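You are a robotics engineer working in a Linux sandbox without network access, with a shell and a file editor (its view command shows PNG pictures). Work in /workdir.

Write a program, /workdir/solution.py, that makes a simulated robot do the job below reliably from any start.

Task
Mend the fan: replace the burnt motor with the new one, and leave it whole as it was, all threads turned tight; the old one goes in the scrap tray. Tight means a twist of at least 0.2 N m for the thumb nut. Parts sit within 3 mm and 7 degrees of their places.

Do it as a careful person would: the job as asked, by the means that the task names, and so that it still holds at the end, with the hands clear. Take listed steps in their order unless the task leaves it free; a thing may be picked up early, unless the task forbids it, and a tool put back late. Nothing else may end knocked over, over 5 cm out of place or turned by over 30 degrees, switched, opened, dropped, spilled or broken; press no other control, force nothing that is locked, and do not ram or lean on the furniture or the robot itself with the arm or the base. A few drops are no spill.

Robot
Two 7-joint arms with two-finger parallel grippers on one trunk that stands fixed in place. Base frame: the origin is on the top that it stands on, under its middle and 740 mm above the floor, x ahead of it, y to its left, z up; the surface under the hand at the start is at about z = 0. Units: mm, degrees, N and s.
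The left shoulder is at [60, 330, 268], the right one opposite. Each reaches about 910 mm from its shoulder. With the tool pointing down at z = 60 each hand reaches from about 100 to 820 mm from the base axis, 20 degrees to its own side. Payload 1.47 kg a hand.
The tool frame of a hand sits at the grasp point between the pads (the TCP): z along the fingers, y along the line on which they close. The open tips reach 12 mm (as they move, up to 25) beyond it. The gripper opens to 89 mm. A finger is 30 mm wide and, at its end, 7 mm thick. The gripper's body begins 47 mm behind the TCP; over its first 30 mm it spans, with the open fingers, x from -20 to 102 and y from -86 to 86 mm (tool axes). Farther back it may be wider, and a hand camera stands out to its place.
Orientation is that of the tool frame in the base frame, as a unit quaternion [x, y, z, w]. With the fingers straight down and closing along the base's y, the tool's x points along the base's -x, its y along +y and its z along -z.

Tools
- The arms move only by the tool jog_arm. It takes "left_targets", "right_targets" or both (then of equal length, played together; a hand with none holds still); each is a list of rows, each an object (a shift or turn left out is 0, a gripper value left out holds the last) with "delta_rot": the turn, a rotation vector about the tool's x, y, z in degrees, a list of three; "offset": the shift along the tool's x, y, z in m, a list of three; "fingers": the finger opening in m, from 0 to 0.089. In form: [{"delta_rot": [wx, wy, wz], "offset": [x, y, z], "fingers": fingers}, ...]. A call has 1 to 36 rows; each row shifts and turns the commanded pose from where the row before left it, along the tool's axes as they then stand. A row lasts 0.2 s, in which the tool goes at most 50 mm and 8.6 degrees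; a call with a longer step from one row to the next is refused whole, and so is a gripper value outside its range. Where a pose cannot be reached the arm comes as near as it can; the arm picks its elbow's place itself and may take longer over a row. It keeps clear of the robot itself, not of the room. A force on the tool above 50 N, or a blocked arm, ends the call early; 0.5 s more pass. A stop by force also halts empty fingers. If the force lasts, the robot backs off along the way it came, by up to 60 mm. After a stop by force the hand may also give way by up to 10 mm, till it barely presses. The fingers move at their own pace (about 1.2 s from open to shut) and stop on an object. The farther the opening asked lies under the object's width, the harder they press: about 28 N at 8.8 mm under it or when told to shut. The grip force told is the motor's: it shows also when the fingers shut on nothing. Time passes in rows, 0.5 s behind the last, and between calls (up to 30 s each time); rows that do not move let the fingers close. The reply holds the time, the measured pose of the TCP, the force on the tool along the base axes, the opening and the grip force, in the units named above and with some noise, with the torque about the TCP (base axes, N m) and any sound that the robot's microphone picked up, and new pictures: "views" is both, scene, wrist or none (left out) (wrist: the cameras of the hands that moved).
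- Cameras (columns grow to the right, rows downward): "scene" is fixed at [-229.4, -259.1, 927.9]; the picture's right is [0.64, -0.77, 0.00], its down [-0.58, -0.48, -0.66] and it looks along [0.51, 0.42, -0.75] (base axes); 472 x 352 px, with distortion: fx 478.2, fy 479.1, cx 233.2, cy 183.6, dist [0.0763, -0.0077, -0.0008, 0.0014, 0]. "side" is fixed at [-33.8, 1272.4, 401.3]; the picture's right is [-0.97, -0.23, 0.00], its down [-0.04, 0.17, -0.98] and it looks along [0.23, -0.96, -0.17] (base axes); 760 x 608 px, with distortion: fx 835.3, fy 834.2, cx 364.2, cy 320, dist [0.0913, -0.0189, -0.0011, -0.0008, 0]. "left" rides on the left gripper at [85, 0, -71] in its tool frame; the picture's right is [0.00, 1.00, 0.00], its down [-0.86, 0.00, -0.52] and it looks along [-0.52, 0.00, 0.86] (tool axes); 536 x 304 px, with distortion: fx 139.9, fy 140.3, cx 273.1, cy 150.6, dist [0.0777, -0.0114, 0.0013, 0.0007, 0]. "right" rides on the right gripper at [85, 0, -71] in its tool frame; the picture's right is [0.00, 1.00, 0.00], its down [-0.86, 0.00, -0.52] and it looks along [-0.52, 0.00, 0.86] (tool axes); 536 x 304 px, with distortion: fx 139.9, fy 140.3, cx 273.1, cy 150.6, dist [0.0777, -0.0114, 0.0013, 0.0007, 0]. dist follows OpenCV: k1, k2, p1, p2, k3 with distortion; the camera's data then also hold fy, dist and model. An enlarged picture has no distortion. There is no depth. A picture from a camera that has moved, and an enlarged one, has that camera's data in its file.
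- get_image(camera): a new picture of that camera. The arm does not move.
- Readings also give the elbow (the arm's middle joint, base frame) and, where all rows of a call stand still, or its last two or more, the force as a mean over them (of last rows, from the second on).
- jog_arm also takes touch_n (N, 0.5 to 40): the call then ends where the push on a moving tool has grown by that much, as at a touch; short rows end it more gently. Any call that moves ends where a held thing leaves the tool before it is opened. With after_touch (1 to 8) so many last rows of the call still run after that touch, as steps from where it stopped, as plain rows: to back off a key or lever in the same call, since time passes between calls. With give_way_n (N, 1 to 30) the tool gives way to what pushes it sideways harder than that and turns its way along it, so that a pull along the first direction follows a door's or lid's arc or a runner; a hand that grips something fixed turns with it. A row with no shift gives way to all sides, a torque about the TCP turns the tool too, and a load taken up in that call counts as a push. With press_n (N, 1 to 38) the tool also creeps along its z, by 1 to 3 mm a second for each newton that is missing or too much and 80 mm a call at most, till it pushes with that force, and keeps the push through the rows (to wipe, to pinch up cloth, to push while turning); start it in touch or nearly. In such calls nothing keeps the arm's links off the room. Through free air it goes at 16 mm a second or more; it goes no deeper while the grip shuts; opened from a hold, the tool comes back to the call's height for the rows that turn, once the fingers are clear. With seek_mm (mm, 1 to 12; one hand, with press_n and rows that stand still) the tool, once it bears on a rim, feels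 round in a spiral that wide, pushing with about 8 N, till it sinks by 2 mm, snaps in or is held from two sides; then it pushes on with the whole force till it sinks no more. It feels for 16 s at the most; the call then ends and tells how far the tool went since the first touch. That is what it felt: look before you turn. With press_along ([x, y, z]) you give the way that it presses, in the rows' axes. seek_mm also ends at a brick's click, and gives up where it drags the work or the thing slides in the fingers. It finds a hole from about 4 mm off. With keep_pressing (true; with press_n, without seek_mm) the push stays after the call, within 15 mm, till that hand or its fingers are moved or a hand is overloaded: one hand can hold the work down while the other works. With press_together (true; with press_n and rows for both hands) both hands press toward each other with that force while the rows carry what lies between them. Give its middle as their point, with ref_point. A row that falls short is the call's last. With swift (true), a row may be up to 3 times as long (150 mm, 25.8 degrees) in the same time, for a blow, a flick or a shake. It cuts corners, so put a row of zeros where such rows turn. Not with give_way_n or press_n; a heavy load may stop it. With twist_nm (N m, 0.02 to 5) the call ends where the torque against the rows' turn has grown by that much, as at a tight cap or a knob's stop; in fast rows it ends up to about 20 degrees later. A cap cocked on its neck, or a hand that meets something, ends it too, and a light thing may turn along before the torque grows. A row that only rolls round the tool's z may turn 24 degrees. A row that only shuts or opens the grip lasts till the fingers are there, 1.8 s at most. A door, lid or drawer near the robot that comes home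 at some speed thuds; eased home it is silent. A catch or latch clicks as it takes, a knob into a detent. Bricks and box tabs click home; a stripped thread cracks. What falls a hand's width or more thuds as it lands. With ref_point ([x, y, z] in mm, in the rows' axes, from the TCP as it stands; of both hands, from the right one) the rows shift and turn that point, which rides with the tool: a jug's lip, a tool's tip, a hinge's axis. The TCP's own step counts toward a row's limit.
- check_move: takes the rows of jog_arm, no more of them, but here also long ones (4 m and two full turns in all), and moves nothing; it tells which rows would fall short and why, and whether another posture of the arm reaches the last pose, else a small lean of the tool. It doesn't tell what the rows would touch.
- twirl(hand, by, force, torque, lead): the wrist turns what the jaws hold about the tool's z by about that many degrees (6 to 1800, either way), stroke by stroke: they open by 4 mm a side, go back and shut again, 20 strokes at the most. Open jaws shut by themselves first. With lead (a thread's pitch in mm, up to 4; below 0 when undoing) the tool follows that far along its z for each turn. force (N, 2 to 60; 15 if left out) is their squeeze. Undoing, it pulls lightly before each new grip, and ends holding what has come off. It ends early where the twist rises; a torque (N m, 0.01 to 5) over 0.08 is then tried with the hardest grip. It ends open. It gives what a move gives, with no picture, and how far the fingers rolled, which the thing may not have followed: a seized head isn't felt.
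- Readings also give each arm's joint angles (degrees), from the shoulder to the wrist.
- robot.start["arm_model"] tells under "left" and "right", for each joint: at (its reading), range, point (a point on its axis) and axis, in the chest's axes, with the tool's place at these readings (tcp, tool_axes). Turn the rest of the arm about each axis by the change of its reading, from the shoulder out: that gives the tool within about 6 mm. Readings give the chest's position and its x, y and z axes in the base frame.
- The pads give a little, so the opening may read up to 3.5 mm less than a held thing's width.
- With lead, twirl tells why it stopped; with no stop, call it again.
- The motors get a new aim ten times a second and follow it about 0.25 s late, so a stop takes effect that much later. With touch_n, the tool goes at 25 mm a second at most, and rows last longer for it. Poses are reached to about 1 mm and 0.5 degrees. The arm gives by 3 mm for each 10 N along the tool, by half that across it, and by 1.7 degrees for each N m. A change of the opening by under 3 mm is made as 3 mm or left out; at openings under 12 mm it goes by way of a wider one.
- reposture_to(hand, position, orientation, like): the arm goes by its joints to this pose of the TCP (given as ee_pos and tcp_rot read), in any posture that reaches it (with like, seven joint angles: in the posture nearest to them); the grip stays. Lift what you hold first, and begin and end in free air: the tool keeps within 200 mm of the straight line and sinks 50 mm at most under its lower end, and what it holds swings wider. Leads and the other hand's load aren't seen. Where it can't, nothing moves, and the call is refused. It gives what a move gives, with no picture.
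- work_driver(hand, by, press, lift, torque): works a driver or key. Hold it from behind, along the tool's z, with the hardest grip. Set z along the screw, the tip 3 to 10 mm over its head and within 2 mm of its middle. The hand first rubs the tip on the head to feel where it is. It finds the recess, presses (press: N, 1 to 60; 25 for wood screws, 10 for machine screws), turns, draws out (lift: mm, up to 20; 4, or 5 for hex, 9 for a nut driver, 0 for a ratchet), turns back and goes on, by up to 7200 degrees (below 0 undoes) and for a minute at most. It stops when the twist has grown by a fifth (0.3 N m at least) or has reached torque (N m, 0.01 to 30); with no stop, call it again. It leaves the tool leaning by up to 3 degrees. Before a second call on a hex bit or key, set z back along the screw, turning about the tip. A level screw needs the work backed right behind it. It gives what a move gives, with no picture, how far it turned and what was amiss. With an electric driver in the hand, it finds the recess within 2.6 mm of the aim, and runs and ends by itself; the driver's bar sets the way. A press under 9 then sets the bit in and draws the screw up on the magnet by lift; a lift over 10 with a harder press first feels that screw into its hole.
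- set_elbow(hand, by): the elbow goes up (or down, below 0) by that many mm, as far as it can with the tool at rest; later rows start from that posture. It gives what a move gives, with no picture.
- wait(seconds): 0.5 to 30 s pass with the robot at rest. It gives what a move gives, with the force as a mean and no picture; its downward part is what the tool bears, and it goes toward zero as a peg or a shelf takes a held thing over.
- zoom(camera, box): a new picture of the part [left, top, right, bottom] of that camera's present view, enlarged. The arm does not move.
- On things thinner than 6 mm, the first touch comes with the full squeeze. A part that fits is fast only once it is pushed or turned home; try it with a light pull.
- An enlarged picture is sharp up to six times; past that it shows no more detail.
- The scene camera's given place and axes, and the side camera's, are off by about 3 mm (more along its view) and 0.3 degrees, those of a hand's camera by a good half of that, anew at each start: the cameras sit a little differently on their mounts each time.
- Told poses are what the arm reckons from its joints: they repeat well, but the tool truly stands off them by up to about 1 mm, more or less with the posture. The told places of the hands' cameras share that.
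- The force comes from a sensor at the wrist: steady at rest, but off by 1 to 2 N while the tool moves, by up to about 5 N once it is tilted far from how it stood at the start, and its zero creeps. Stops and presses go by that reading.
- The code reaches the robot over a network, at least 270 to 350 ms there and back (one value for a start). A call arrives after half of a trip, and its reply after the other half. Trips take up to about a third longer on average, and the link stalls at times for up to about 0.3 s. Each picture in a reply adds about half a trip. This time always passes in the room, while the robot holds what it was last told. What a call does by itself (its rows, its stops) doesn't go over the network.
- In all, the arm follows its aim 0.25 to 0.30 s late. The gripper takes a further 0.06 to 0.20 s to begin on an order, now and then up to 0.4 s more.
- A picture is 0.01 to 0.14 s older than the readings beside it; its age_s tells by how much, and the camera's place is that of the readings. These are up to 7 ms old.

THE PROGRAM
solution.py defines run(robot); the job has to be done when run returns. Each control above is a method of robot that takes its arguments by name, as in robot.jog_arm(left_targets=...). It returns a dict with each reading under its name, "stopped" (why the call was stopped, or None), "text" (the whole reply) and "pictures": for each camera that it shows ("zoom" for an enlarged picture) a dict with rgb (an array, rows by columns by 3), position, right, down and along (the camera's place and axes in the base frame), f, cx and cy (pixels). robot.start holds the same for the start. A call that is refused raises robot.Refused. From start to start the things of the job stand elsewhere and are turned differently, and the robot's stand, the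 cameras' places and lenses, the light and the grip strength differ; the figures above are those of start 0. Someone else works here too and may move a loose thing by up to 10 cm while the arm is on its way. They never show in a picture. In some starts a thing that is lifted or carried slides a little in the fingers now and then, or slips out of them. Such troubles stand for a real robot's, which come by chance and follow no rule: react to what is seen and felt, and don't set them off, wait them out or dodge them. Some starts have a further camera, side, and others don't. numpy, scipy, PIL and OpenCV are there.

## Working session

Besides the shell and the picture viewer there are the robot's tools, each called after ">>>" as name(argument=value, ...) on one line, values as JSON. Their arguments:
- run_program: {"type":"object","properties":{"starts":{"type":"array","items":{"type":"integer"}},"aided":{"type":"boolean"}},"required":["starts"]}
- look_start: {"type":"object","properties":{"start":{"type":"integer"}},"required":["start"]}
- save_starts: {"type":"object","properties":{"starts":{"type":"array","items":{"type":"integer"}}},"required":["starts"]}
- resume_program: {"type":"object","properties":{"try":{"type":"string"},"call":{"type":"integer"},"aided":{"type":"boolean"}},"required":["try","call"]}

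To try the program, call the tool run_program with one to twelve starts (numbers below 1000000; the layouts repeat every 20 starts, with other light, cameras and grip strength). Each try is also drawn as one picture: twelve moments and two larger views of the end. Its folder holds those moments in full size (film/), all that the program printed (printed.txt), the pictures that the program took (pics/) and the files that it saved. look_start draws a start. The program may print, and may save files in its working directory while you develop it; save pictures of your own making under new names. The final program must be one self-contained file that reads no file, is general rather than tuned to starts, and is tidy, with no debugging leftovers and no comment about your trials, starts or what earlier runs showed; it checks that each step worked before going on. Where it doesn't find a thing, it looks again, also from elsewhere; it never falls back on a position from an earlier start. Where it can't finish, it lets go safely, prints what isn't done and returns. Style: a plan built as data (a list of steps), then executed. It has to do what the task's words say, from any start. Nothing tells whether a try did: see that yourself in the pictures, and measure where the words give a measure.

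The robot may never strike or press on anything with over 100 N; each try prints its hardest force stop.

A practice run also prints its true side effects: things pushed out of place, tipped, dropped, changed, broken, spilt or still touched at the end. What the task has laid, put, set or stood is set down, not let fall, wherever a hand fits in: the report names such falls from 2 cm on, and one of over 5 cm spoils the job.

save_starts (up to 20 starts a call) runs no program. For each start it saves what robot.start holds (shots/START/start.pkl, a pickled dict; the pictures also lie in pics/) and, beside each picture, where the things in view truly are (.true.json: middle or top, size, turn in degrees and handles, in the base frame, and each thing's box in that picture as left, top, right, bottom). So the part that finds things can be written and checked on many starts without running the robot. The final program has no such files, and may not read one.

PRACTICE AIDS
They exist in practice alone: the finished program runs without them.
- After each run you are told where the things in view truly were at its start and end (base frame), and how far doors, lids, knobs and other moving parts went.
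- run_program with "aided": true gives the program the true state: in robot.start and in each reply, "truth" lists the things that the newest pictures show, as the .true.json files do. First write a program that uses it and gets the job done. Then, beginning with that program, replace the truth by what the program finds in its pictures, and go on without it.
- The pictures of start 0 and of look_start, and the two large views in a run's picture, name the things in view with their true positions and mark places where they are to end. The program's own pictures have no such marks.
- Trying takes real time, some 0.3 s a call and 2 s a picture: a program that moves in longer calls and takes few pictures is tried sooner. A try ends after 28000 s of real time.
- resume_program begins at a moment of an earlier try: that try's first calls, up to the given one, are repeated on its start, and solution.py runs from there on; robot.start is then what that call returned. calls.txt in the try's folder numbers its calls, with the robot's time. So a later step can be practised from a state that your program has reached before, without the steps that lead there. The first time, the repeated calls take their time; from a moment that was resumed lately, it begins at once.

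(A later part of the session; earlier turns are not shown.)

```bash
cd /workdir; cp -r src dev/src_036; wc -l src/*; cat src/f_job.py
```

```text
  199 src/a_geometry.py
  179 src/b_shapes.py
  240 src/c_vision.py
  256 src/d_arm.py
  237 src/e_room.py
  775 src/f_job.py
 1886 total


# ------------------------------------------------------------------------------------- finding

TABLE = (-100, -800), (700, 900)
# Where the left hand's camera overlooks the table, as (x, y, z, yaw); the right one's places lie opposite.
LOOKOUTS = [(425, 370, HIGH, 10), (420, 200, HIGH, 0), (300, 400, 300, 30), (400, 60, 320, 90), (330, 250, 300, 150)]


class Finder:
    """Finds things with the hand cameras and notes their poses in the room."""

    def __init__(self, room):
        self.room, self.frame, self.leaflet = room, room.things["frame"], room.things["leaflet"]
        self.chart = None           # of the whole table, from the last survey

    def covers(self, arm, *but):
        """The bodies that may hide something from a hand's camera."""
        return self.room.bodies(self.leaflet, *but) + arm.bodies(arm.pose)[2:]

    def confirm(self, arm, thing, guess, play=8.0):
        """Look closely at where a thing is thought to stand, and note its pose if it is there."""
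        shape = thing.shape
        view = arm.look(guess(shape.points), margin=play + 6)
        turn = min(np.degrees(play / shape.radius), 12) * (shape.period > 1)
        pose, score = fit([view], shape, guess, [play, play, 0, 0, 0, turn], self.covers(arm, thing))
        if score < 0.45 or (thing.place != "tray" and not arm.load and likeness(view, shape, pose) < 0.1):
            return False
        self.room.note(thing, pose)
        return True

    def candidates(self, chart, thing):
        """The poses in which a chart may show a thing standing on the mat."""
        for score, guess in chart.search(thing.shape):
            taken = any(np.linalg.norm(pose.t - guess.t) < 0.4 * shape.radius + 5 and pose.t[2] < 3
                        for shape, pose in self.room.bodies(thing))
            if score > 0.1 and not taken:
                before = thing.pose.yaw if thing.pose else guess.yaw
                yield upright(*guess.t, before + wrap(guess.yaw - before, thing.shape.period))

    def search(self, arms, chart, thing):
        """Try the likeliest places for a thing on a chart, with the nearest camera first."""
        for guess in self.candidates(chart, thing):
            if thing is self.leaflet:
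                self.room.note(thing, guess)
                return True
            if any(self.confirm(arm, thing, guess, 12)
                   for arm in sorted(arms, key=lambda arm: np.linalg.norm(arm.pose.t - guess.t))):
                return True
        return False

    def overviews(self):
        """Charts of the whole table, seen from more and more places."""
        arms, views = [arm for arm in self.room.arms if not arm.way_back], []
        for rank, (x, y, z, yaw) in enumerate(LOOKOUTS):
            for arm in arms:
                lookout = hand_down([x, arm.outward * y, z if self.leaflet.pose else HIGH], arm.outward * yaw)
                with suppress(Trouble):
                    (self.room.travel if rank else self.room.go)(arm, lookout)
                if rank or arm is arms[-1]:
                    views += [each.look() for each in ([arm] if rank else arms)]
                    self.note_walls(Chart(views, *TABLE, 3))
                    self.chart = Chart(views[:], np.maximum(TABLE[0], self.room.low[:2]), self.room.high[:2], 3)
                    yield self.chart

    def survey(self, missing):
        """Look over the table till these things are found."""
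        for chart in self.overviews():
            missing = [thing for thing in missing if not self.search(self.room.arms, chart, thing)]
            if not missing:
                return
        raise Trouble(f"the {missing[0].name} is not to be found")

    def note_walls(self, chart):
        """There is no wall above the mat, as far as it reaches in one piece from before the robot."""
        _, patches = cv2.connectedComponents(cv2.morphologyEx(np.uint8(chart.layer("mat", 0) > 0.8), cv2.MORPH_OPEN,
                                                              np.ones((5, 5))))
        mat = (patches > 0) & np.isin(patches, patches[np.linalg.norm(chart.grid, axis=2) < 400])
        xs, ys = chart.grid[mat.sum(1) > 30, 0, 0], chart.grid[0, mat.sum(0) > 30, 1]
        if len(xs) and len(ys):
            self.room.low[1] = min(self.room.low[1], ys.min())
            self.room.high = np.maximum(self.room.high, [xs.max(), ys.max(), 0])

    def check(self, arm, thing):
        """Look at a thing once more.  If it is not where it was, ask for a new start."""
        before = thing.pose
        if self.confirm(arm, thing, before):
            return
        near = before.t[:2] - 170, before.t[:2] + 170
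        if thing.handlings:
            thing.place = "lost"
        elif not self.search([arm], Chart([arm.look(before(thing.shape.points), margin=120)], *near, 2), thing):
            arm.move(above(arm.aim))
            self.survey([thing])
        raise Moved(f"the {thing.name} is not where it was")

    def watch(self, arm):
        """Check on those things round a hand in whose place its camera now shows bare mat."""
        view, near = arm.look(), 110 + arm.load.shape.radius
        for thing in self.room.things.values():
            if (thing.place == "table" and thing is not self.leaflet
                    and np.linalg.norm((thing.pose.t - arm.pose.t)[:2]) < near + thing.shape.radius):
                body = thing.pose(np.vstack([points for name, points in thing.shape.colours.items() if name != "mat"]))
                if view.sample(view.colour("mat"), view.project(body)[None]).mean() > 0.8:
                    self.check(arm, thing)

    def bare_places(self, arm, rest):
        """Poses in which an arm's load would rest free on the mat, the handiest first."""
        chart, points = self.chart, rest(arm.load.shape.points[::3])
        bare = np.uint8(chart.layer("mat", 0) > 0.5)
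        for body, pose in self.room.bodies():
            cells = (pose(body.points)[:, :2] - chart.low) / chart.cell
            cv2.fillConvexPoly(bare, cv2.convexHull(np.int32(cells[:, ::-1]).copy()), 0)
        free = distance_transform_edt(bare) * chart.cell
        spots = chart.grid[::7, ::7][free[::7, ::7] > (45 if rest.lean < 1 else 80)]
        reach = np.linalg.norm(spots - arm.shoulder[:2], axis=1)
        awkward = np.abs(reach - np.clip(reach, 290, 520)) + 2 * np.maximum(0, 150 - spots[:, 0])
        spots = spots[np.argsort(np.linalg.norm(spots - self.frame.pose.t[:2], axis=1) + 3 * awkward)]
        places = (upright(*spot, 0, yaw) for spot in spots for yaw in range(0, 360, 45))
        return list(islice((place * rest for place in places if chart.lookup(free, place(points)).min() > 33), 400))

    def check_grip(self, arm):
        """See whether the load has slid in the fingers, and if so, how it lies now."""
        part, held = arm.load, arm.pose * arm.grip.pose
        if part.soft:
            return
        views = [arm.look(held(part.shape.points), margin=8)]
        twist = 2 * (part.shape.period > 1)
        _, snug_score = fit(views, part.shape, held, [1, 0.7, 1, 0.5, 1, twist], axes=arm.pose.R)
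        slid, slid_score = fit(views, part.shape, held, [6, 0.7, 8, 0.5, 12, twist], axes=arm.pose.R)
        change = np.linalg.norm(slid(part.shape.points) - held(part.shape.points), axis=1).mean()
        if max(snug_score, slid_score) < 0.4 or arm.opening < arm.grip.width - 5:
            arm.grip.makeshift = True
        elif slid_score > snug_score + 0.05 and change > 2:
            arm.grip.pose = arm.pose.inverse * slid

    def sits(self, arm, part):
        """Whether the camera shows a part in its place in the fan."""
        self.check(arm, self.frame)
        seat, covers = self.room.seat(part), self.covers(arm, part)
        views = [arm.look(seat(part.shape.points), margin=10)]
        twist = 3 * (part.shape.period > 1)
        _, seated = fit(views, part.shape, seat, [1, 1, 0.5, 0.5, 0.5, twist], covers)
        _, astray = fit(views, part.shape, seat.raised(5), [3, 3, 7, 6, 6, 2 * twist], covers)
        return seated > max(0.55, astray - 0.12)

    # Parts that have fallen

    def viewpoints(self, point):
        """The arm that best looks at a point, and two poses for it that show the point from different sides."""
        covers, choices = self.room.bodies(self.leaflet) + [(MAST, Pose()), (COLUMNS, Pose())], []
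        near = point + circle(8, 8, count=6)
        for arm in self.room.arms:
            poses = [hand_down([*point[:2], HOVER], yaw) * Pose([x, y, 0]) for yaw in range(0, 360, 30)
                     for x, y in ((0, 0), (70, 0), (20, -110), (20, 110))]
            eyes = np.array([(pose * arm.lens_tool.inverse)(arm.lens.eye) for pose in poses])
            hidden = [np.any([body.hides(at.inverse(near), at.inverse(eye)) for body, at in covers], 0) for eye in eyes]
            costs = (np.array([self.room.cost(arm, [pose], arm.opening) for pose in poses]) + 20 * np.mean(hidden, 1)
                     + np.linalg.norm(eyes - point, axis=1) / 25 + 2 * bool(arm.station) + 10 * bool(arm.load))
            pairs = costs + costs[:, None] + np.maximum(0, 160 - np.linalg.norm(eyes - eyes[:, None], axis=2)) / 4
            choices.append((pairs.min(), arm, [poses[k] for k in np.unravel_index(pairs.argmin(), pairs.shape)]))
        cost, arm, poses = min(choices, key=first)
        return arm, sorted(poses, key=lambda pose: np.linalg.norm(arm.pose.turn_to(pose))) if cost < np.inf else []

    def look_round(self, point, margin):
        arm, poses = self.viewpoints(point)
        views = []
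        for pose in poses:
            self.room.travel(arm, pose)
            views.append(arm.look(point + [[0, 0, -20], [0, 0, 20]], margin))
        return views

    def leads(self, part):
        """Poses near which a lost part may lie: first round where it was last, then on the whole table."""
        last = part.pose
        middle = last(part.shape.middle)
        near = Chart(self.look_round(middle * [1, 1, 0], 170), middle[:2] - 200, middle[:2] + 200, 2)
        for chart in chain([near] * bool(near.views), self.overviews()):
            if part.tumbles:
                known = self.room.bodies(self.leaflet) + [(MAST, Pose()), (COLUMNS, Pose())]
                points = (point for score, point in chart.patches(part.tumbles) if score > 0.1
                          and min(body.distance(pose.inverse(point)) for body, pose in known) > 3)
                yield from (Pose(point - part.shape.middle) for point in islice(points, 2))
            else:
                yield from islice(self.candidates(chart, part), 1)
                yield from [self.landing(part, last.at_height(0))] * (chart is near)

    def landing(self, part, pose):
        """The lowest pose at which a part has room among the known things, from about this one upwards."""
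        pose = pose.raised(max(-part.shape.lowest(pose), -12))
        bodies = self.room.bodies(self.leaflet)
        while gap([(part.shape, pose)], bodies, 1) < 0.01:
            pose = pose.raised(1.5)
        return pose

    def guesses(self, part, lead):
        """The ways in which a part may lie near a lead, and the play to allow each."""
        middle, seat = lead(part.shape.middle), self.room.seat(part)
        twist = 12 * (part.shape.period > 1)
        if np.linalg.norm((middle - seat.t)[:2]) < 40:
            for yaw, lift in product(range(0, part.shape.period, 24), (0, 6)):
                yield seat.raised(lift) * upright(yaw=wrap(yaw, part.shape.period)), [3, 3, 3, 4, 4, twist]
        if part.tumbles:
            for lean in (0, 180, 90, 47, 22, 135, 160):
                for heading in range(0, 360, 20 if lean % 180 else 360):
                    pose = leaning(middle, heading, lean) * Pose(-part.shape.middle)
                    yield self.landing(part, pose), [9, 9, 1.5, 9, 9, 0]
        else:
            for change in np.random.default_rng(0).normal(size=(300, 6)) * np.linspace(0, 1, 300)[:, None] ** 0.5:
                pose = moved(lead, change * [35, 35, 0, 25, 25, 40], middle)
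                yield self.landing(part, pose.at_height(0)), [12, 12, 8, 12, 12, twist]

    def examine(self, part, lead):
        """Look closely at a lead, and if the part is there, note how it lies."""
        shape, covers = part.shape, self.room.bodies(self.leaflet)
        views = self.look_round(lead(shape.middle), 1.5 * shape.size + 15)
        best = (0.0, None)
        for guess, play in self.guesses(part, lead) if views else ():
            pose, score = fit(views, shape, guess, play, covers)
            best = max(best, ((agreement(views, shape, pose, covers) - 0.58).sum(), pose), key=first)
            if score > 0.82 and not part.tumbles:
                break
        if best[1]:
            self.note_fallen(part, best[1])
        return bool(best[1])

    def note_fallen(self, part, pose):
        shape, off = part.shape, self.room.seat(part).inverse * pose
        in_tray = (np.abs(self.room.things["tray"].pose.inverse(pose(shape.points))) < [62, 73, 90]).all()
        if shape.period == 1:
            pose = leaning(pose.t, pose.heading, pose.lean)
        if (np.linalg.norm(off.t[:2]) < 3 and off.t[2] < (THREAD + 3 if part.sweep else 2) and off.lean < 7
                and abs(wrap(off.yaw, shape.period)) < 6):
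            part.place = "fan"
        elif in_tray and shape is BURNT_MOTOR:
            part.place = "tray"
        elif pose.lean < 8 and pose.t[2] < 2.5:
            part.place, pose = "table", upright(*pose.t[:2], 0, pose.yaw)
        else:
            part.place = "astray"
        self.room.note(part, pose)

    def hunt(self, part):
        """Find a part that has fallen or been moved, however it lies."""
        if not any(self.examine(part, lead) for lead in self.leads(part)):
            raise Trouble(f"the {part.name} is not to be found")


# ------------------------------------------------------------------------------------- threads

class Strokes:
    """A hand that stands round a thumb nut and turns it by strokes; sense is 1 to do it up, -1 to undo it."""

    def __init__(self, arm, nut, sense):
        self.arm, self.nut, self.sense = arm, nut, sense
        self.middle, self.idle_twist = arm.aim, arm.twist

    @property
    def rolled(self):
        return self.sense * self.middle.turn_to(self.arm.aim)[2]

    def open_at(self, rolled):
        self.arm.set_fingers(self.arm.grip.opening)
        self.arm.move(self.arm.aim * upright(yaw=self.sense * (rolled - self.rolled)), turn=22)

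    def regrip(self, bear_down=0.0):
        """Take the nut anew, and press on it with that force so that the fan does not turn along."""
        arm, give = self.arm, bear_down * self.arm.GIVE[2]
        self.open_at(-self.nut.sweep)
        if give:
            arm.move(arm.aim.raised(give))
        self.idle_twist = arm.twist
< truncated lines 281-421 >
... and part.place == "table":
            looker, poses = self.finder.viewpoints(part.pose(part.shape.middle))
            for pose in poses[:1]:
                self.room.travel(looker, pose)
                self.finder.check(looker, part)
        self.room.travel(arm, *self.room.way(part, part.pose, grip))
        arm.set_fingers(grip.opening)
        if not arm.can_move(grip.tool(part.pose)):
            raise Trouble(f"the {arm.side} hand cannot go down to the {part.name}")
        if part.place == "fan":
            self.finder.check(arm, self.frame)
        elif not grip.makeshift:
            self.finder.check(arm, part)
            arm.settle(grip.tool(part.pose).at_height(125))
            self.finder.check(arm, part)
        tool = grip.tool(part.pose)
        arm.settle(drawn(tool, 45 if grip.makeshift else min(part.shape.high[2] + 10, 75)))
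        if arm.move(tool, step=4, touch=6):
            if arm.pose.t[2] > tool.t[2] + 2.5:
                part.place = "lost"
                raise Trouble(f"the fingers met something on their way to the {part.name}")
            tool = tool.at_height(arm.pose.t[2] + 1)
        arm.settle(tool)
        return arm

    def grasp(self, arm, part):
        held = arm.grip.pose
        arm.grip.pose = held.shifted((arm.pose.inverse(part.pose.t) - held.t) * [1, 0, 1])
        arm.set_fingers(0)
        arm.load, part.place = (part, "hand") if arm.holds else (None, "lost")
        if not arm.load:
            raise Trouble(f"the fingers missed the {part.name}")

    def release(self, arm, place):
        part, arm.load = arm.load, None
        part.place = place
        self.room.note(part, arm.pose * arm.grip.pose)
        arm.set_fingers(arm.grip.opening)

    def rise(self, arm):
        """Go up to the height of travel; as long as the hand is among things, stop at any touch."""
        if arm.pose.t[2] < HOVER - 3:
            if arm.move(drawn(arm.aim, np.clip(140 - arm.pose.t[2], 12, 45)), step=4, touch=12):
                raise Trouble(f"the {arm.side} hand is caught")
            arm.move(above(arm.aim), step=20)

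    def pick_up(self, part, places=()):
        arm = self.reach(part, places)
        self.grasp(arm, part)
        self.rise(arm)

    def carry(self, places):
        """Bring the load above the best of these places."""
        arm = self.carrier
        _, place = self.room.best_place(arm.load, places, arm, arm.grip)
        if place is None:
            raise Trouble(f"the {arm.load.name} cannot be brought to its place")
        self.working = arm, arm.grip.tool(place)
        self.room.travel(arm, *self.room.way(arm.load, place, arm.grip))
        return arm, place

    def lower(self, arm, place, where):
        """Set the load down from above place, by touch."""
        part = arm.load
        if not arm.grip.makeshift:
            self.finder.check_grip(arm)
        tool = arm.grip.tool(place)
        if not arm.can_move(tool):
            raise Trouble(f"the {arm.side} hand cannot go down there")
        arm.move(tool.raised(45), step=25)
        touched = arm.move(tool.raised(12), step=5, touch=4) or arm.move(tool.raised(-8), step=1.5, touch=2.5)
        if not touched or arm.pose.t[2] > tool.t[2] + (25 if arm.grip.makeshift else 11):
            raise Trouble(f"the {part.name} did not come to stand")
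        self.release(arm, "lost" if arm.grip.makeshift else where)
        part.pose = place
        self.rise(arm)
        if part.place == where:
            self.finder.check(arm, part)

    def park(self, part):
        """Put the part that is in the hand down on the mat, as near to upright as the grip allows."""
        arm = self.carrier
        places = (self.room.best_place(part, self.finder.bare_places(arm, rest), arm, arm.grip, rest.lean < 1)[1]
                  for rest in part.rests(arm.grip) or [Pose()])
        _, place = self.carry(list(islice(filter(None, places), 1)))
        self.finder.watch(arm)
        self.lower(arm, place, "table")

    def recover(self, part):
        """Find a part that is lost, and get one that lies or is held anyhow to stand on the mat."""
        for _ in range(6):
            if part.place == "lost":
                self.finder.hunt(part)
            if part.place == "astray":
                self.pick_up(part)
            if part.place != "hand" or not self.carrier.grip.makeshift:
                return
            self.park(part)
        raise Trouble(f"the {part.name} will not stand")

    def fetch(self, part, places):
        """Get a part into a hand, in a grip that suits one of these places.  Where it stands
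        awkwardly for that, it is first put down somewhere else."""
        for _ in range(3):
            if part.place == "table":
                self.pick_up(part, places)
            arm = self.carrier
            if not arm.grip.makeshift and self.room.best_place(part, places, arm, arm.grip)[1]:
                return
            self.park(part)
            self.recover(part)
        raise Trouble(f"no grip suits the {part.name}")

    def hold_down(self, part):
        """Hold the frame down with one hand, so that the other can pull a part off."""
        arm, way = self.room.best_hold(part)
        self.working = arm, self.frame.pose * way[0]
        self.room.travel(arm, *(self.frame.pose * pose for pose in way))
        arm.set_fingers(0)
        self.finder.check(arm, self.frame)
        tool, *way = (self.frame.pose * pose for pose in way)
        arm.move(way[0], step=25)
        arm.way_back = [tool.raised(10), *way]
        if (arm.move(tool.raised(8), step=5, touch=5) or not arm.move(tool.raised(-5), step=1.5, touch=3)
                or abs(arm.pose.t[2] - tool.t[2]) > 5):
            raise Trouble("the fingers did not come to bear on the frame")
        arm.push(np.array([0, 0, 35.0]))
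        arm.station = arm.joints, arm.pose
        return arm

    def end_hold(self, arm):
        way, arm.way_back = arm.way_back, []
        for pose, step in zip(way, (4, 15, 30)):
            arm.move(pose, step=step)

    # Taking the fan apart

    def pull(self, part, places=()):
        """Draw a part straight up out of the fan."""
        holder = self.hold_down(part) if part.tight else None
        arm = self.reach(part, places, [self.room.other(holder)] if holder else None)
        self.grasp(arm, part)
        if holder:
            arm.move(arm.aim.raised(22), step=1.5)
        elif arm.move(arm.aim.raised(part.lead), step=2.5, touch=9):
            arm.push(np.zeros(3))
            self.release(arm, "fan")
            part.tight = True
            raise Trouble(f"the {part.name} sits tight")
        self.rise(arm)
        if holder:
            self.end_hold(holder)

    def take_off(self, part):
        if part.place == "fan":
            self.pull(part)
        if part.place == "hand":
            self.park(part)
        self.recover(part)

    def lift_off(self, arm, nut):
        """Undo the nut that a hand stands round, and lift it off its stud."""
        if nut.turns < 1:       # one that has only just met its thread jams, unless it is first turned on a little
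            nut.turns, strokes = max(nut.turns, 0), Strokes(arm, nut, 1)
            strokes.turn(180, 8, twist=0.1)
            strokes.open_at(0)
        Strokes(arm, nut, -1).undo()
        arm.move(arm.aim.raised(THREAD))
        nut.pose = nut.pose.raised(THREAD)
        self.grasp(arm, nut)
        if arm.move(arm.aim.raised(nut.lead), step=1, touch=4):
            self.release(arm, "fan")
            nut.turns = 0.5
            raise Trouble(f"the {nut.name} is still on its thread")
        self.rise(arm)

    def unscrew(self, nut):
        if nut.place == "fan":
            self.lift_off(self.reach(nut), nut)
        self.take_off(nut)

    def scrap(self, motor):
        tray = self.things["tray"]
        spots = sorted(product((-22, 0, 22), repeat=2), key=np.linalg.norm)
        places = [upright(x, y, 4, yaw) for x, y in spots for yaw in range(0, 360, 45)]
        places = [tray.pose * place for place in places if gap([(motor.shape, place.raised(10))], [(TRAY, Pose())]) > 8]
        if motor.place == "fan":
            self.pull(motor, places)
        if motor.place != "tray":
            self.fetch(motor, places)
            arm, place = self.carry(places)
            inside = tray.pose.inverse * place
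            self.finder.check(arm, tray)
            self.lower(arm, tray.pose * inside, "tray")
        if motor.place != "tray":
            raise Moved(f"the {motor.name} may not lie in the tray")

    # Building it up again

    def ease_in(self, arm, tool, rest_at):
        """Lower the load till it bears, at most rest_at mm above its seat.  Where it is held up sooner, it is
        first pressed a little and left to slide in, and then moved round.  Tells whether it has got there."""
        idle, heights = arm.force, [np.inf]
        for _ in range(8):
            if not arm.move(arm.aim.at_height(tool.t[2] - 5), step=2, touch=4):
                break
            arm.push(idle + [0, 0, 8], rounds=3)
            heights.append(arm.pose.t[2])
            if heights[-1] < tool.t[2] + rest_at + 2:
                arm.push(idle, rounds=2)
                return True
            if heights[-1] > heights[-2] - 0.5:
                arm.seek()
                if arm.pose.t[2] > heights[-1] - 1:
                    break
            arm.push(idle, rounds=1)
        return False

    def offer(self, part, rest_at=0.0):
        """Bring a part down into the fan till it rests there, rest_at mm above its seat."""
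        yaws = part.handlings[0].yaws if part.sweep else [0]
        seats = [self.room.seat(part) * upright(yaw=yaw) for yaw in yaws]
        self.fetch(part, seats)
        arm, seat = self.carry(seats)
        seat = self.frame.pose.inverse * seat
        for _ in range(2):
            self.finder.check(arm, self.frame)
            self.finder.check_grip(arm)
            tool = arm.grip.tool(self.frame.pose * seat)
            if arm.grip.makeshift:
                raise Slipped(f"the {part.name} lies askew in the fingers")
            if not arm.can_move(tool):
                raise Trouble(f"the {arm.side} hand cannot go down into the fan")
            arm.settle(tool.raised(part.lead + 12))
            if self.ease_in(arm, tool, rest_at):
                return arm, tool
            self.rise(arm)
        raise Trouble(f"the {part.name} does not go into its place")

    def leave(self, arm, part):
        """Draw the open hand back from a part in the fan, and see that it sits there."""
        self.rise(arm)
        if not self.finder.sits(arm, part):
            part.place = "lost"
            raise Trouble(f"the {part.name} is not seen in its place")

    def put_in(self, part):
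        if part.place != "fan":
            arm, _ = self.offer(part)
            self.release(arm, "fan")
            self.leave(arm, part)

    def snap_on(self, part):
        if part.place == "fan":
            arm = self.reach(part)
            self.grasp(arm, part)
        else:
            arm, _ = self.offer(part, rest_at=5.5)
        for force in (12, 24, 34, 42):
            if arm.push(np.array([0, 0, force]), rounds=2, until="heard"):
                break
        arm.push(np.zeros(3))
        if not arm.move(arm.aim.raised(6), step=0.5, touch=3):
            raise Trouble(f"the {part.name} has not caught")
        arm.push(np.zeros(3))
        self.release(arm, "fan")
        self.leave(arm, part)

    def screw_on(self, nut):
        if nut.place == "fan":
            arm = self.reach(nut)
        else:
            nut.turns = 0
            arm, tool = self.offer(nut, rest_at=THREAD)
            self.release(arm, "fan")
            arm.move(arm.aim.at_height(tool.t[2]), step=2)
        strokes = Strokes(arm, nut, 1)
        if not strokes.run_down():
            strokes.open_at(0)
            self.lift_off(arm, nut)
            raise Trouble(f"the {nut.name} has not taken its thread")
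        strokes.tighten()
        self.leave(arm, nut)

    def clear_hands(self):
        for arm in self.arms:
            self.room.rest(arm)

    # Going through the plan

    def back_off(self):
        """Get both hands up into free air."""
        for arm in sorted(self.arms, key=lambda arm: bool(arm.way_back)):
            if arm.way_back:
                self.end_hold(arm)
            elif arm.pose.t[2] < HOVER - 3:
                if not arm.load and arm.read("gripper_force") > 3:
                    arm.set_fingers(min(89, arm.opening + 14))
                self.rise(arm)

    def carry_out(self, step, names):
        """Do one step, beginning it again where it goes wrong."""
        self.room.failures = []
        for tries_left in range(7, -1, -1):
            try:
                self.working = None
                self.back_off()
                for thing in sorted(self.things.values(), key=lambda thing: thing.place != "hand"):
                    self.recover(thing)
                return step(self, *(self.things[name] for name in names))
            except Trouble as trouble:
                if not tries_left:
                    raise
                print(f"Beginning a step again: {trouble}")
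                if self.working and not isinstance(trouble, (Moved, Slipped)):
                    self.room.failures.append(self.working)
                    if self.carrier:
                        self.carrier.grip.makeshift = True

    def give_up(self):
        """Put down what is held and draw back, as far as that can be done."""
        for action in (self.back_off, lambda: self.carrier and self.park(self.carrier.load), self.clear_hands):
            try:
                action()
            except Trouble as trouble:
                print(f"While drawing back: {trouble}")


PLAN = [
    (Job.survey, "leaflet", "tray", "frame", "new motor"),
    (Job.calibrate, "frame"),
    (Job.take_off, "guard"),
    (Job.note_yaw, "wheel"),
    (Job.take_off, "wheel"),
    (Job.note_layout, "burnt motor", "bridge", "first nut", "second nut"),
    (Job.unscrew, "first nut"),
    (Job.unscrew, "second nut"),
    (Job.take_off, "bridge"),
    (Job.take_off, "grommet"),
    (Job.scrap, "burnt motor"),
    (Job.put_in, "new motor"),
    (Job.put_in, "grommet"),
    (Job.put_in, "bridge"),
    (Job.screw_on, "first nut"),
    (Job.screw_on, "second nut"),
    (Job.put_in, "wheel"),
    (Job.snap_on, "guard"),
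    (Job.clear_hands,),
]


def run(robot):
    job = Job(robot)
    for done, (step, *names) in enumerate(PLAN):
        try:
            job.carry_out(step, names)
        except Trouble as trouble:
            print(f"Giving up: {trouble}")
            job.give_up()
            print("Not done:", "; ".join(f"{step.__name__} {', '.join(names)}".replace("_", " ").strip()
                                         for step, *names in PLAN[done:]))
            return
    print("The fan is mended.")
```

```bash
cd /workdir; sed -n 278,425p src/f_job.py; cat src/e_room.py
```

```text
            arm.move(arm.aim.raised(-give), step=1.5)

    def turn(self, angle, pace, twist=None):
        """Turn the nut by that angle at the most, at pace degrees a row; tells whether the twist was felt."""
        if not self.arm.holds or self.rolled > self.nut.sweep - 2:
            self.regrip()
        before = self.rolled
        angle = min(angle, self.nut.sweep - before)
        felt = self.arm.move(self.arm.aim * upright(yaw=self.sense * angle), turn=pace, twist=twist)
        self.nut.turns += self.sense * (self.rolled - before) / 360
        return felt

    def undo(self):
        """Turn the nut till it is past the end of its thread.  It is eased wherever it turns hard."""
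        hard = True
        for _ in range(4 * THREAD + 10):
            if self.nut.turns < -0.3:
                return self.open_at(0)
            if hard:
                self.regrip(bear_down=12)
                self.turn(40, 2)
                self.regrip()
            hard = self.turn(180, 8, twist=0.15)
        raise Trouble(f"the {self.nut.name} will not turn")

    def run_down(self):
        """Turn the nut till it bears, and tell whether that is at the far end of its thread."""
        while not self.turn(180, 8 if self.nut.turns < THREAD - 1 else 4, twist=0.1):
            if self.nut.turns > THREAD + 2:
                self.nut.turns = THREAD
                return False
        return self.nut.turns > THREAD - 1

    def tighten(self):
        """Turn on in small steps till the twist is half as much again as what counts as tight, or the
        fingers have slid round on the nut.  It must have been well over what counts."""
        most = 0.0
        for step in range(36):
            if step % 9 == 0:
                self.regrip(bear_down=12)
            self.turn(4, 2.1)
            most = max(most, self.arm.twist - self.idle_twist)
            if most > 1.5 * TIGHT:
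                break
        self.nut.turns = THREAD
        self.arm.set_fingers(self.arm.grip.opening)
        if most < 1.2 * TIGHT:
            raise Trouble(f"the {self.nut.name} does not get tight")


# ----------------------------------------------------------------------------------------- job

class Job:
    """The steps of the plan.  Each goes on from the state it finds, so it can be begun again."""

    def __init__(self, robot):
        link = Link(robot)
        self.arms = [Arm(link, side) for side in ("left", "right")]
        self.things = list_things()
        self.frame = self.things["frame"]
        self.room = Room(self.arms, self.things)
        self.finder = Finder(self.room)
        self.working = None         # the arm that is at work, and the tool pose it is making for

    @property
    def carrier(self):
        return next((arm for arm in self.arms if arm.load), None)

    # Getting to know the table and the fan

    def survey(self, *things):
        for arm in self.arms:
            arm.move(arm.aim.at_height(max(HIGH, arm.aim.t[2])))
        self.finder.survey(things)

    def calibrate(self, frame):
        """Learn how each camera sits on its hand, by looking at the fan from two sides."""
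        for arm in self.arms:
            poses = [hand_down(frame.pose([0, 0, HOVER + 25]), yaw) for yaw in range(0, 360, 15)]
            costs = np.array([self.room.cost(arm, [pose], arm.opening) for pose in poses])
            best = np.argmin(costs + np.roll(costs, -12))
            views = []
            for pose in (poses[best], poses[(best + 12) % 24]):
                self.room.travel(arm, pose)
                self.finder.check(arm, frame)
                views.append(arm.look(frame.pose(FRAME.points), margin=8))
            arm.mount, pose = calibrate(views, FRAME, frame.pose)
            self.room.note(frame, pose)

    def look_into_fan(self):
        """A close view of the fan from above, and the arm that took it."""
        options = [(self.room.cost(arm, [pose], arm.opening) + 3 * bool(arm.station), arm, pose) for arm in self.arms
                   for pose in (hand_down(self.frame.pose([0, 0, HOVER]), yaw) for yaw in range(0, 360, 30))]
        _, arm, pose = min(options, key=first)
        self.working = arm, pose
        self.room.travel(arm, pose)
        self.finder.check(arm, self.frame)
        return [arm.look(self.frame.pose(circle(70, 55)), margin=8)], arm

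    def note_yaw(self, part):
        """See how a part is turned in the fan."""
        views, arm = self.look_into_fan()
        covers = self.finder.covers(arm, part)
        fits = [fit(views, part.shape, part.pose * upright(yaw=yaw), [1, 1, 0, 0, 0, 8], covers)
                for yaw in range(0, part.shape.period, 12)]
        pose, score = max(fits, key=itemgetter(1))
        if score < 0.4:
            raise Trouble(f"the {part.name} is not seen in the fan")
        part.seat = upright(*part.seat.t, pose.yaw - self.frame.pose.yaw)
        self.room.note(self.frame, self.frame.pose)

    def note_layout(self, *parts):
        """The frame looks the same from its four sides; the parts in it tell which is which."""
        views, _ = self.look_into_fan()
        scores = {}
        for turn in range(0, 360, 90):
            bodies = [(part.shape, self.frame.pose * upright(yaw=turn) * part.seat) for part in parts]
            scores[turn] = np.mean([fit(views, *body, [1, 1, 0, 0, 0, 1], [b for b in bodies if b is not body])[1]
                                    for body in bodies])
        turn = max(scores, key=scores.get)
        if scores[turn] < 0.5:
            raise Trouble("the parts in the fan are not seen")
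        for name in ("wheel", "guard"):
            self.things[name].seat = upright(yaw=-turn) * self.things[name].seat
        self.room.note(self.frame, self.frame.pose * upright(yaw=turn))

    # Taking hold and letting go

    def reach(self, part, places=(), arms=None):
        """Bring an open hand round a part, in a grip that also suits the places it will go to."""
        _, arm, grip = self.room.best_grip(part, places, arms)
        if arm is None:
            part.place = "fan" if part.place == "fan" else "lost"
            raise Trouble(f"no hand can get at the {part.name}")
        self.working, arm.grip = (arm, grip.tool(part.pose)), grip
        if grip.makeshift and part.place == "table":
            looker, poses = self.finder.viewpoints(part.pose(part.shape.middle))
            for pose in poses[:1]:
                self.room.travel(looker, pose)
                self.finder.check(looker, part)
        self.room.travel(arm, *self.room.way(part, part.pose, grip))
        arm.set_fingers(grip.opening)
        if not arm.can_move(grip.tool(part.pose)):
            raise Trouble(f"the {arm.side} hand cannot go down to the {part.name}")
        if part.place == "fan":
            self.finder.check(arm, self.frame)
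        elif not grip.makeshift:
            self.finder.check(arm, part)


# ------------------------------------------------------------------------------------ planning

HOVER = 205     # the TCP's height at which a hand and its load pass over the fan
HIGH = 380      # and over the leaflet
DETOUR = 25     # the cost of having to put a part down and take it again
first = itemgetter(0)

# Ways for shut fingers to bear on the frame's plate from the side, below the guard: the place (x, y) on the
# plate, the hand's swing away from straight out, and its tilt.
HOLDS = [(42, 68, -15, 55), (42, 72, -30, 63), (42, 66, 15, 55), (36, 68, 0, -38), (40, 73, 15, -38)]


def above(pose):
    return pose.at_height(max(HOVER, pose.t[2]))


def drawn(tool, distance):
    """A tool pose drawn back upwards, as straight up as the gap between the fingers leads."""
    closing = tool.R[:, 1]
    return tool.shifted(distance * unit([0, 0, 1] - closing[2] * closing))


class Room:
    """What stands round the arms, and the choice of postures and ways that keep clear of it."""

    def __init__(self, arms, things):
        self.arms, self.things = arms, things
        self.low, self.high = np.array([-600.0, -500, 0]), np.array([630.0, 500, 2000])     # no wall within these
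        self.failures = []          # (arm, tool pose) that have not worked in the present step

    def other(self, arm):
        return self.arms[arm is self.arms[0]]

    def note(self, thing, pose):
        """Keep a thing's pose; the parts in the fan go with its frame."""
        thing.pose = pose
        for part in self.things.values():
            if part.place == "fan" and self.things["frame"].pose:
                part.pose = self.seat(part)

    def seat(self, part):
        return self.things["frame"].pose * part.seat

    def bodies(self, *but):
        return [(thing.shape, thing.pose) for thing in self.things.values()
                if thing.pose and thing.place not in ("hand", "lost") and thing not in but]

    def station(self, arm):
        """The joints and the pose in which an arm waits while the other one works."""
        return arm.station or self.rest_station(arm)

    def rest_station(self, arm):
        """Out of the other arm's way: as far aside as the wall allows, with the shoulder's bulge to the rear."""
        end = self.high[1] if arm.outward > 0 else -self.low[1]
        aside = np.degrees(np.arcsin(np.clip((end - abs(arm.shoulder[1]) - 150) / 470, 0, 0.6)))
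        joints = np.array([100, 0, -100 - aside, 90, 0, 90, 50])
        return joints, arm.tool_poses(joints[None])[0]

    def obstacles(self, arm, *but):
        hand = self.station(self.other(arm))[1]
        return self.bodies(*but) + [(MAST, Pose()), (COLUMNS, Pose()), (gripper(0), hand), (WRIST, hand)]

    def elbow_room(self, arm, joints, beside):
        """How many mm each posture has to spare towards the walls, the table, the mast, the leaflet,
        the arm's own shoulder, the other arm, whose joints are beside, and whatever it has bumped into."""
        balls, radii, hand, leaflet = arm.skeleton(joints), arm.RADII, arm.HAND, self.things["leaflet"].pose
        walls = np.minimum(balls - self.low, self.high - balls) - radii[:, None]
        room = np.minimum(MAST.distance(balls) - radii, walls[..., 2])
        if leaflet:
            room = np.minimum(room, LEAFLET.distance(leaflet.inverse(balls)) - radii)
        own = (np.linalg.norm(balls[:, :, None] - balls[:, None, :4], axis=3).min(2) - radii - radii[0])[:, hand]
        apart = np.linalg.norm(balls[:, :, None] - self.other(arm).skeleton(beside[None])[0], axis=3)
        apart = (apart - radii - radii[:, None])[:, ~np.outer(hand, hand)]
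        bumps = 6 * np.abs(joints[:, None] - arm.bumps)[..., :6].max(2)
        return np.hstack([walls[..., :2].min(2) - 10, room[:, ~hand] - 10, own, apart - 22, bumps - 80]).min(1)

    def strain(self, arm, joints):
        """How awkward each posture is; infinite where it must not be taken."""
        slack = arm.slack(joints)
        spare = self.elbow_room(arm, joints, self.station(self.other(arm))[0])
        cost = 5 * (ramp(-slack, -25, -5) ** 2).sum(1) + 4 * ramp(-spare, -40, 0) ** 2 + (joints[:, 2] / 50) ** 2
        return np.where((slack.min(1) < 5) | (spare < 0), np.inf, cost)

    def postures(self, arm, poses):
        """Postures for the last of some poses that a hand passes through, and the strain of that way."""
        joints = arm.postures(poses[0])
        costs = np.zeros(len(joints))
        for pose in poses if len(joints) else ():
            joints, reached = arm.solve(joints, pose)
            costs = np.where(reached, costs + 2 * self.strain(arm, joints) / len(poses), np.inf)
        return joints, costs

    def cost(self, arm, poses, opening, but=None):
        """How ill it suits an arm to work at the first of these poses, coming by way of the others."""
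        cost = sum(20.0 for failed, pose in self.failures if failed is arm
                   and np.linalg.norm(pose.t - poses[0].t) + np.linalg.norm(pose.turn_to(poses[0])) < 15)
        obstacles = self.obstacles(arm, but)
        for pose in poses:
            hand = [(gripper(round(opening)), pose), (WRIST, pose)]
            gaps = np.array([gap(hand, [obstacle]) for obstacle in obstacles])
            if gaps.min() < (1.5 if pose.t[2] < poses[0].t[2] + 30 else 6):
                return np.inf
            cost += 16 * ((1 - gaps / 25) ** 2).sum() / max(len(poses), 2)
        return cost + self.postures(arm, poses)[1].min(initial=np.inf)

    def way(self, part, place, grip):
        """The poses that a hand takes with a part at some place; the last is the one above, where it arrives."""
        tool = grip.tool(place)
        rolls = (part.sweep, -part.sweep) if part.sweep and np.linalg.norm(place.t - self.seat(part).t) < 1 else ()
        return [tool, *(tool * upright(yaw=roll) for roll in rolls),
                *(drawn(tool, distance) for distance in (20, 45) if grip.makeshift), above(drawn(tool, 45))]

    def best_place(self, part, places, arm, grip, for_later=False):
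        """The (cost, place) at which an arm best holds a part; the places come in order of liking.
        A part that is left there for later should also be easy to fetch."""
        best = (np.inf, None)
        for rank, place in enumerate(places):
            if rank / 20 + 4 < best[0]:
                cost = (rank / 20 + np.linalg.norm(place.t - arm.shoulder) / 300
                        + self.cost(arm, self.way(part, place, grip), grip.opening, part))
                if for_later and cost < best[0]:
                    left = replace(part, pose=place, place="table")
                    cost += np.clip(self.best_grip(left, [self.seat(part)])[0] - 20, 0, 2 * DETOUR)
                best = min(best, (cost, place), key=first)
        return best

    def best_grip(self, part, onward=(), arms=None):
        """The (cost, arm, grip) with which a part is best taken and brought to one of the onward places."""
        options = [(1.5 * DETOUR * grip.makeshift + grip.short / 2 + part.rests(grip)[0].lean / 3 + grip.width / 12
                    + (180 - grip.tool(part.pose).lean) / 5 + bool(arm.station), arm, grip)
                   for grip in part.grips() for arm in arms or self.arms]
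        best = (np.inf, None, None)
        for cost, arm, grip in sorted(options, key=first):
            if cost + 1 < best[0]:
                cost += self.best_place(part, [part.pose], arm, grip)[0]
                if cost < best[0] and onward and not grip.makeshift:
                    cost += min(DETOUR, self.best_place(part, onward, arm, grip)[0])
                best = min(best, (cost, arm, grip), key=first)
        return best

    def best_hold(self, part):
        """The arm that best holds the frame's plate down while the other pulls a part, and the poses
        of its way there in the frame's axes."""
        frame, holds = self.things["frame"], []
        for (x, y, swing, tilt), mirror, side in product(HOLDS, (-1, 1), range(0, 360, 90)):
            out = upright(yaw=mirror * swing)([0, 1, 0])
            tool = hand_down([mirror * x, y, 6], mirror * swing - 90 * np.sign(tilt), tilt)
            tool = tool * Pose([15 * np.sign(tilt), 0, -24])
            way = [upright(yaw=side) * tool.shifted(out * far).raised(up) for far, up in ((0, 0), (42, 36), (48, 170))]
            poses = [frame.pose * pose for pose in way]
            if poses[-1].t[0] > frame.pose.t[0] - 100:      # not from between the fan and the trunk
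                holds += [(self.cost(arm, poses, 0, frame) + max(0, y - 68), arm, way) for arm in self.arms]
        best = (np.inf,)
        for cost, arm, way in sorted(holds, key=first):
            if cost + 3 < best[0]:
                joints, costs = self.postures(arm, [frame.pose * pose for pose in way + way[:1]])
                station, arm.station = arm.station, (joints[costs.argmin()], frame.pose * way[0])
                cost += self.best_grip(part, arms=[self.other(arm)])[0]
                arm.station, best = station, min(best, (cost, arm, way), key=first)
        if best[0] == np.inf:
            raise Trouble("no hand can hold the fan down")
        return best[1:]

    # Travel

    def is_clear(self, arm, start, end, ends):
        """Whether the arm can go evenly by its joints from one posture to another.  Next to one of
        the ends of its whole route, the way may be as tight as it is there."""
        joints = np.linspace(start, end, int(np.abs((end - start) / [4, 4, 4, 4, 8, 8, 12]).max()) + 3)
        other, given = self.other(arm), [k for k in (0, -1) if np.allclose(joints[k], ends[k])]
        poses, spare = arm.tool_poses(joints), self.elbow_room(arm, joints, other.joints)
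        heights, leans = np.array([(pose.t[2], pose.lean) for pose in poses]).T
        if (spare.min() < spare[given].min(initial=0) - 3 or heights.min() < min(heights[[0, -1]]) - 40
                or arm.load and leans.min() < min(135, *leans[[0, -1]] - 10)):
            return False
        obstacles = self.bodies() + [(MAST, Pose()), (COLUMNS, Pose())] + other.bodies(other.pose)
        least = min((gap(arm.bodies(poses[k]), obstacles, 20) for k in given), default=20) - 3
        return all(gap(arm.bodies(pose), obstacles) > least for pose in poses)

    def routes(self, arm, end):
        """Clear chains of postures from the present one to end: direct, lifted, or by some detour."""
        start = arm.joints
        ends = np.array([start, end])
        low = arm.tool_poses(ends)
        high = [pose.at_height(max(pose.t[2], HIGH)) for pose in low]
        up, down = (arm.solve(joints[None], pose)[0][0] for joints, pose in zip(ends, high))
        halfway = []
        for (a, b), joints in ((low, ends.mean(0)[None]), (high, (up + down)[None] / 2)):
            halfway.append(arm.solve(joints, Pose((a.t + b.t) / 2, arm.tool_poses(joints)[0].R))[0][0])
        detours = np.random.default_rng(0).normal(size=(200, 7)) * [40, 25, 20, 20, 25, 10, 0]
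        detours = (up + down) / 2 + detours * np.linspace(0.3, 1.5, 200)[:, None]
        up, down = ([via] * bool(arm.slack(via[None]).min() > 0 and self.is_clear(arm, *leg, ends))
                    for via, leg in ((up, (start, up)), (down, (down, end))))
        for vias in ([], halfway[:1], up, down, up + down, *(up + [via] + down for via in (halfway[1], *detours))):
            stops = [start, *vias, end]
            legs = list(zip(stops, stops[1:]))
            longest_first = sorted(legs, key=lambda leg: -np.ptp(leg, 0).max())
            if (all(arm.slack(via[None]).min() > 0 for via in vias)
                    and all(self.is_clear(arm, a, b, ends) for a, b in longest_first)):
                yield np.vstack([np.linspace(a, b, int(np.abs(b - a)[:6].max() / 75) + 2)[1:] for a, b in legs])

    def take_posture(self, arm, end, pose):
        """Bring an arm into a posture with this tool pose, and tell whether there was a way."""
        for attempt in range(4):
            steps = next(islice(self.routes(arm, end), attempt * attempt, None), None)
            if steps is None:
                break
            steps = steps[np.r_[np.abs(np.diff(steps, axis=0)).max(1) > 2, True]]
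            with suppress(Refused):
                for goal, joints in zip(arm.tool_poses(steps)[:-1] + [pose], steps):
                    arm.swing(goal, joints)
                return True
        return False

    def go(self, arm, *poses):
        """Bring a hand through free air to the last of these poses, in a posture that suits them all."""
        joints, costs = self.postures(arm, poses)
        costs = costs + np.abs(joints - arm.joints)[:, :6].sum(1) / 200
        choices = np.argsort(costs)[:min(4, np.isfinite(costs).sum())]
        if not any(self.take_posture(arm, joints[choice], poses[-1]) for choice in choices):
            raise Trouble(f"the {arm.side} arm has no clear way")

    def travel(self, arm, *poses):
        """The same, after putting the other arm out of the way."""
        self.rest(self.other(arm))
        self.go(arm, *poses)

    def rest(self, arm):
        """Put an arm out of the way; if it is hemmed in, the other one goes first."""
        for mover in (arm, self.other(arm), arm):
            if not mover.station and self.take_posture(mover, *self.rest_station(mover)):
                mover.station = mover.joints, mover.pose
            if arm.station:
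                return
        raise Trouble(f"the {arm.side} arm has no clear way to its rest")
```

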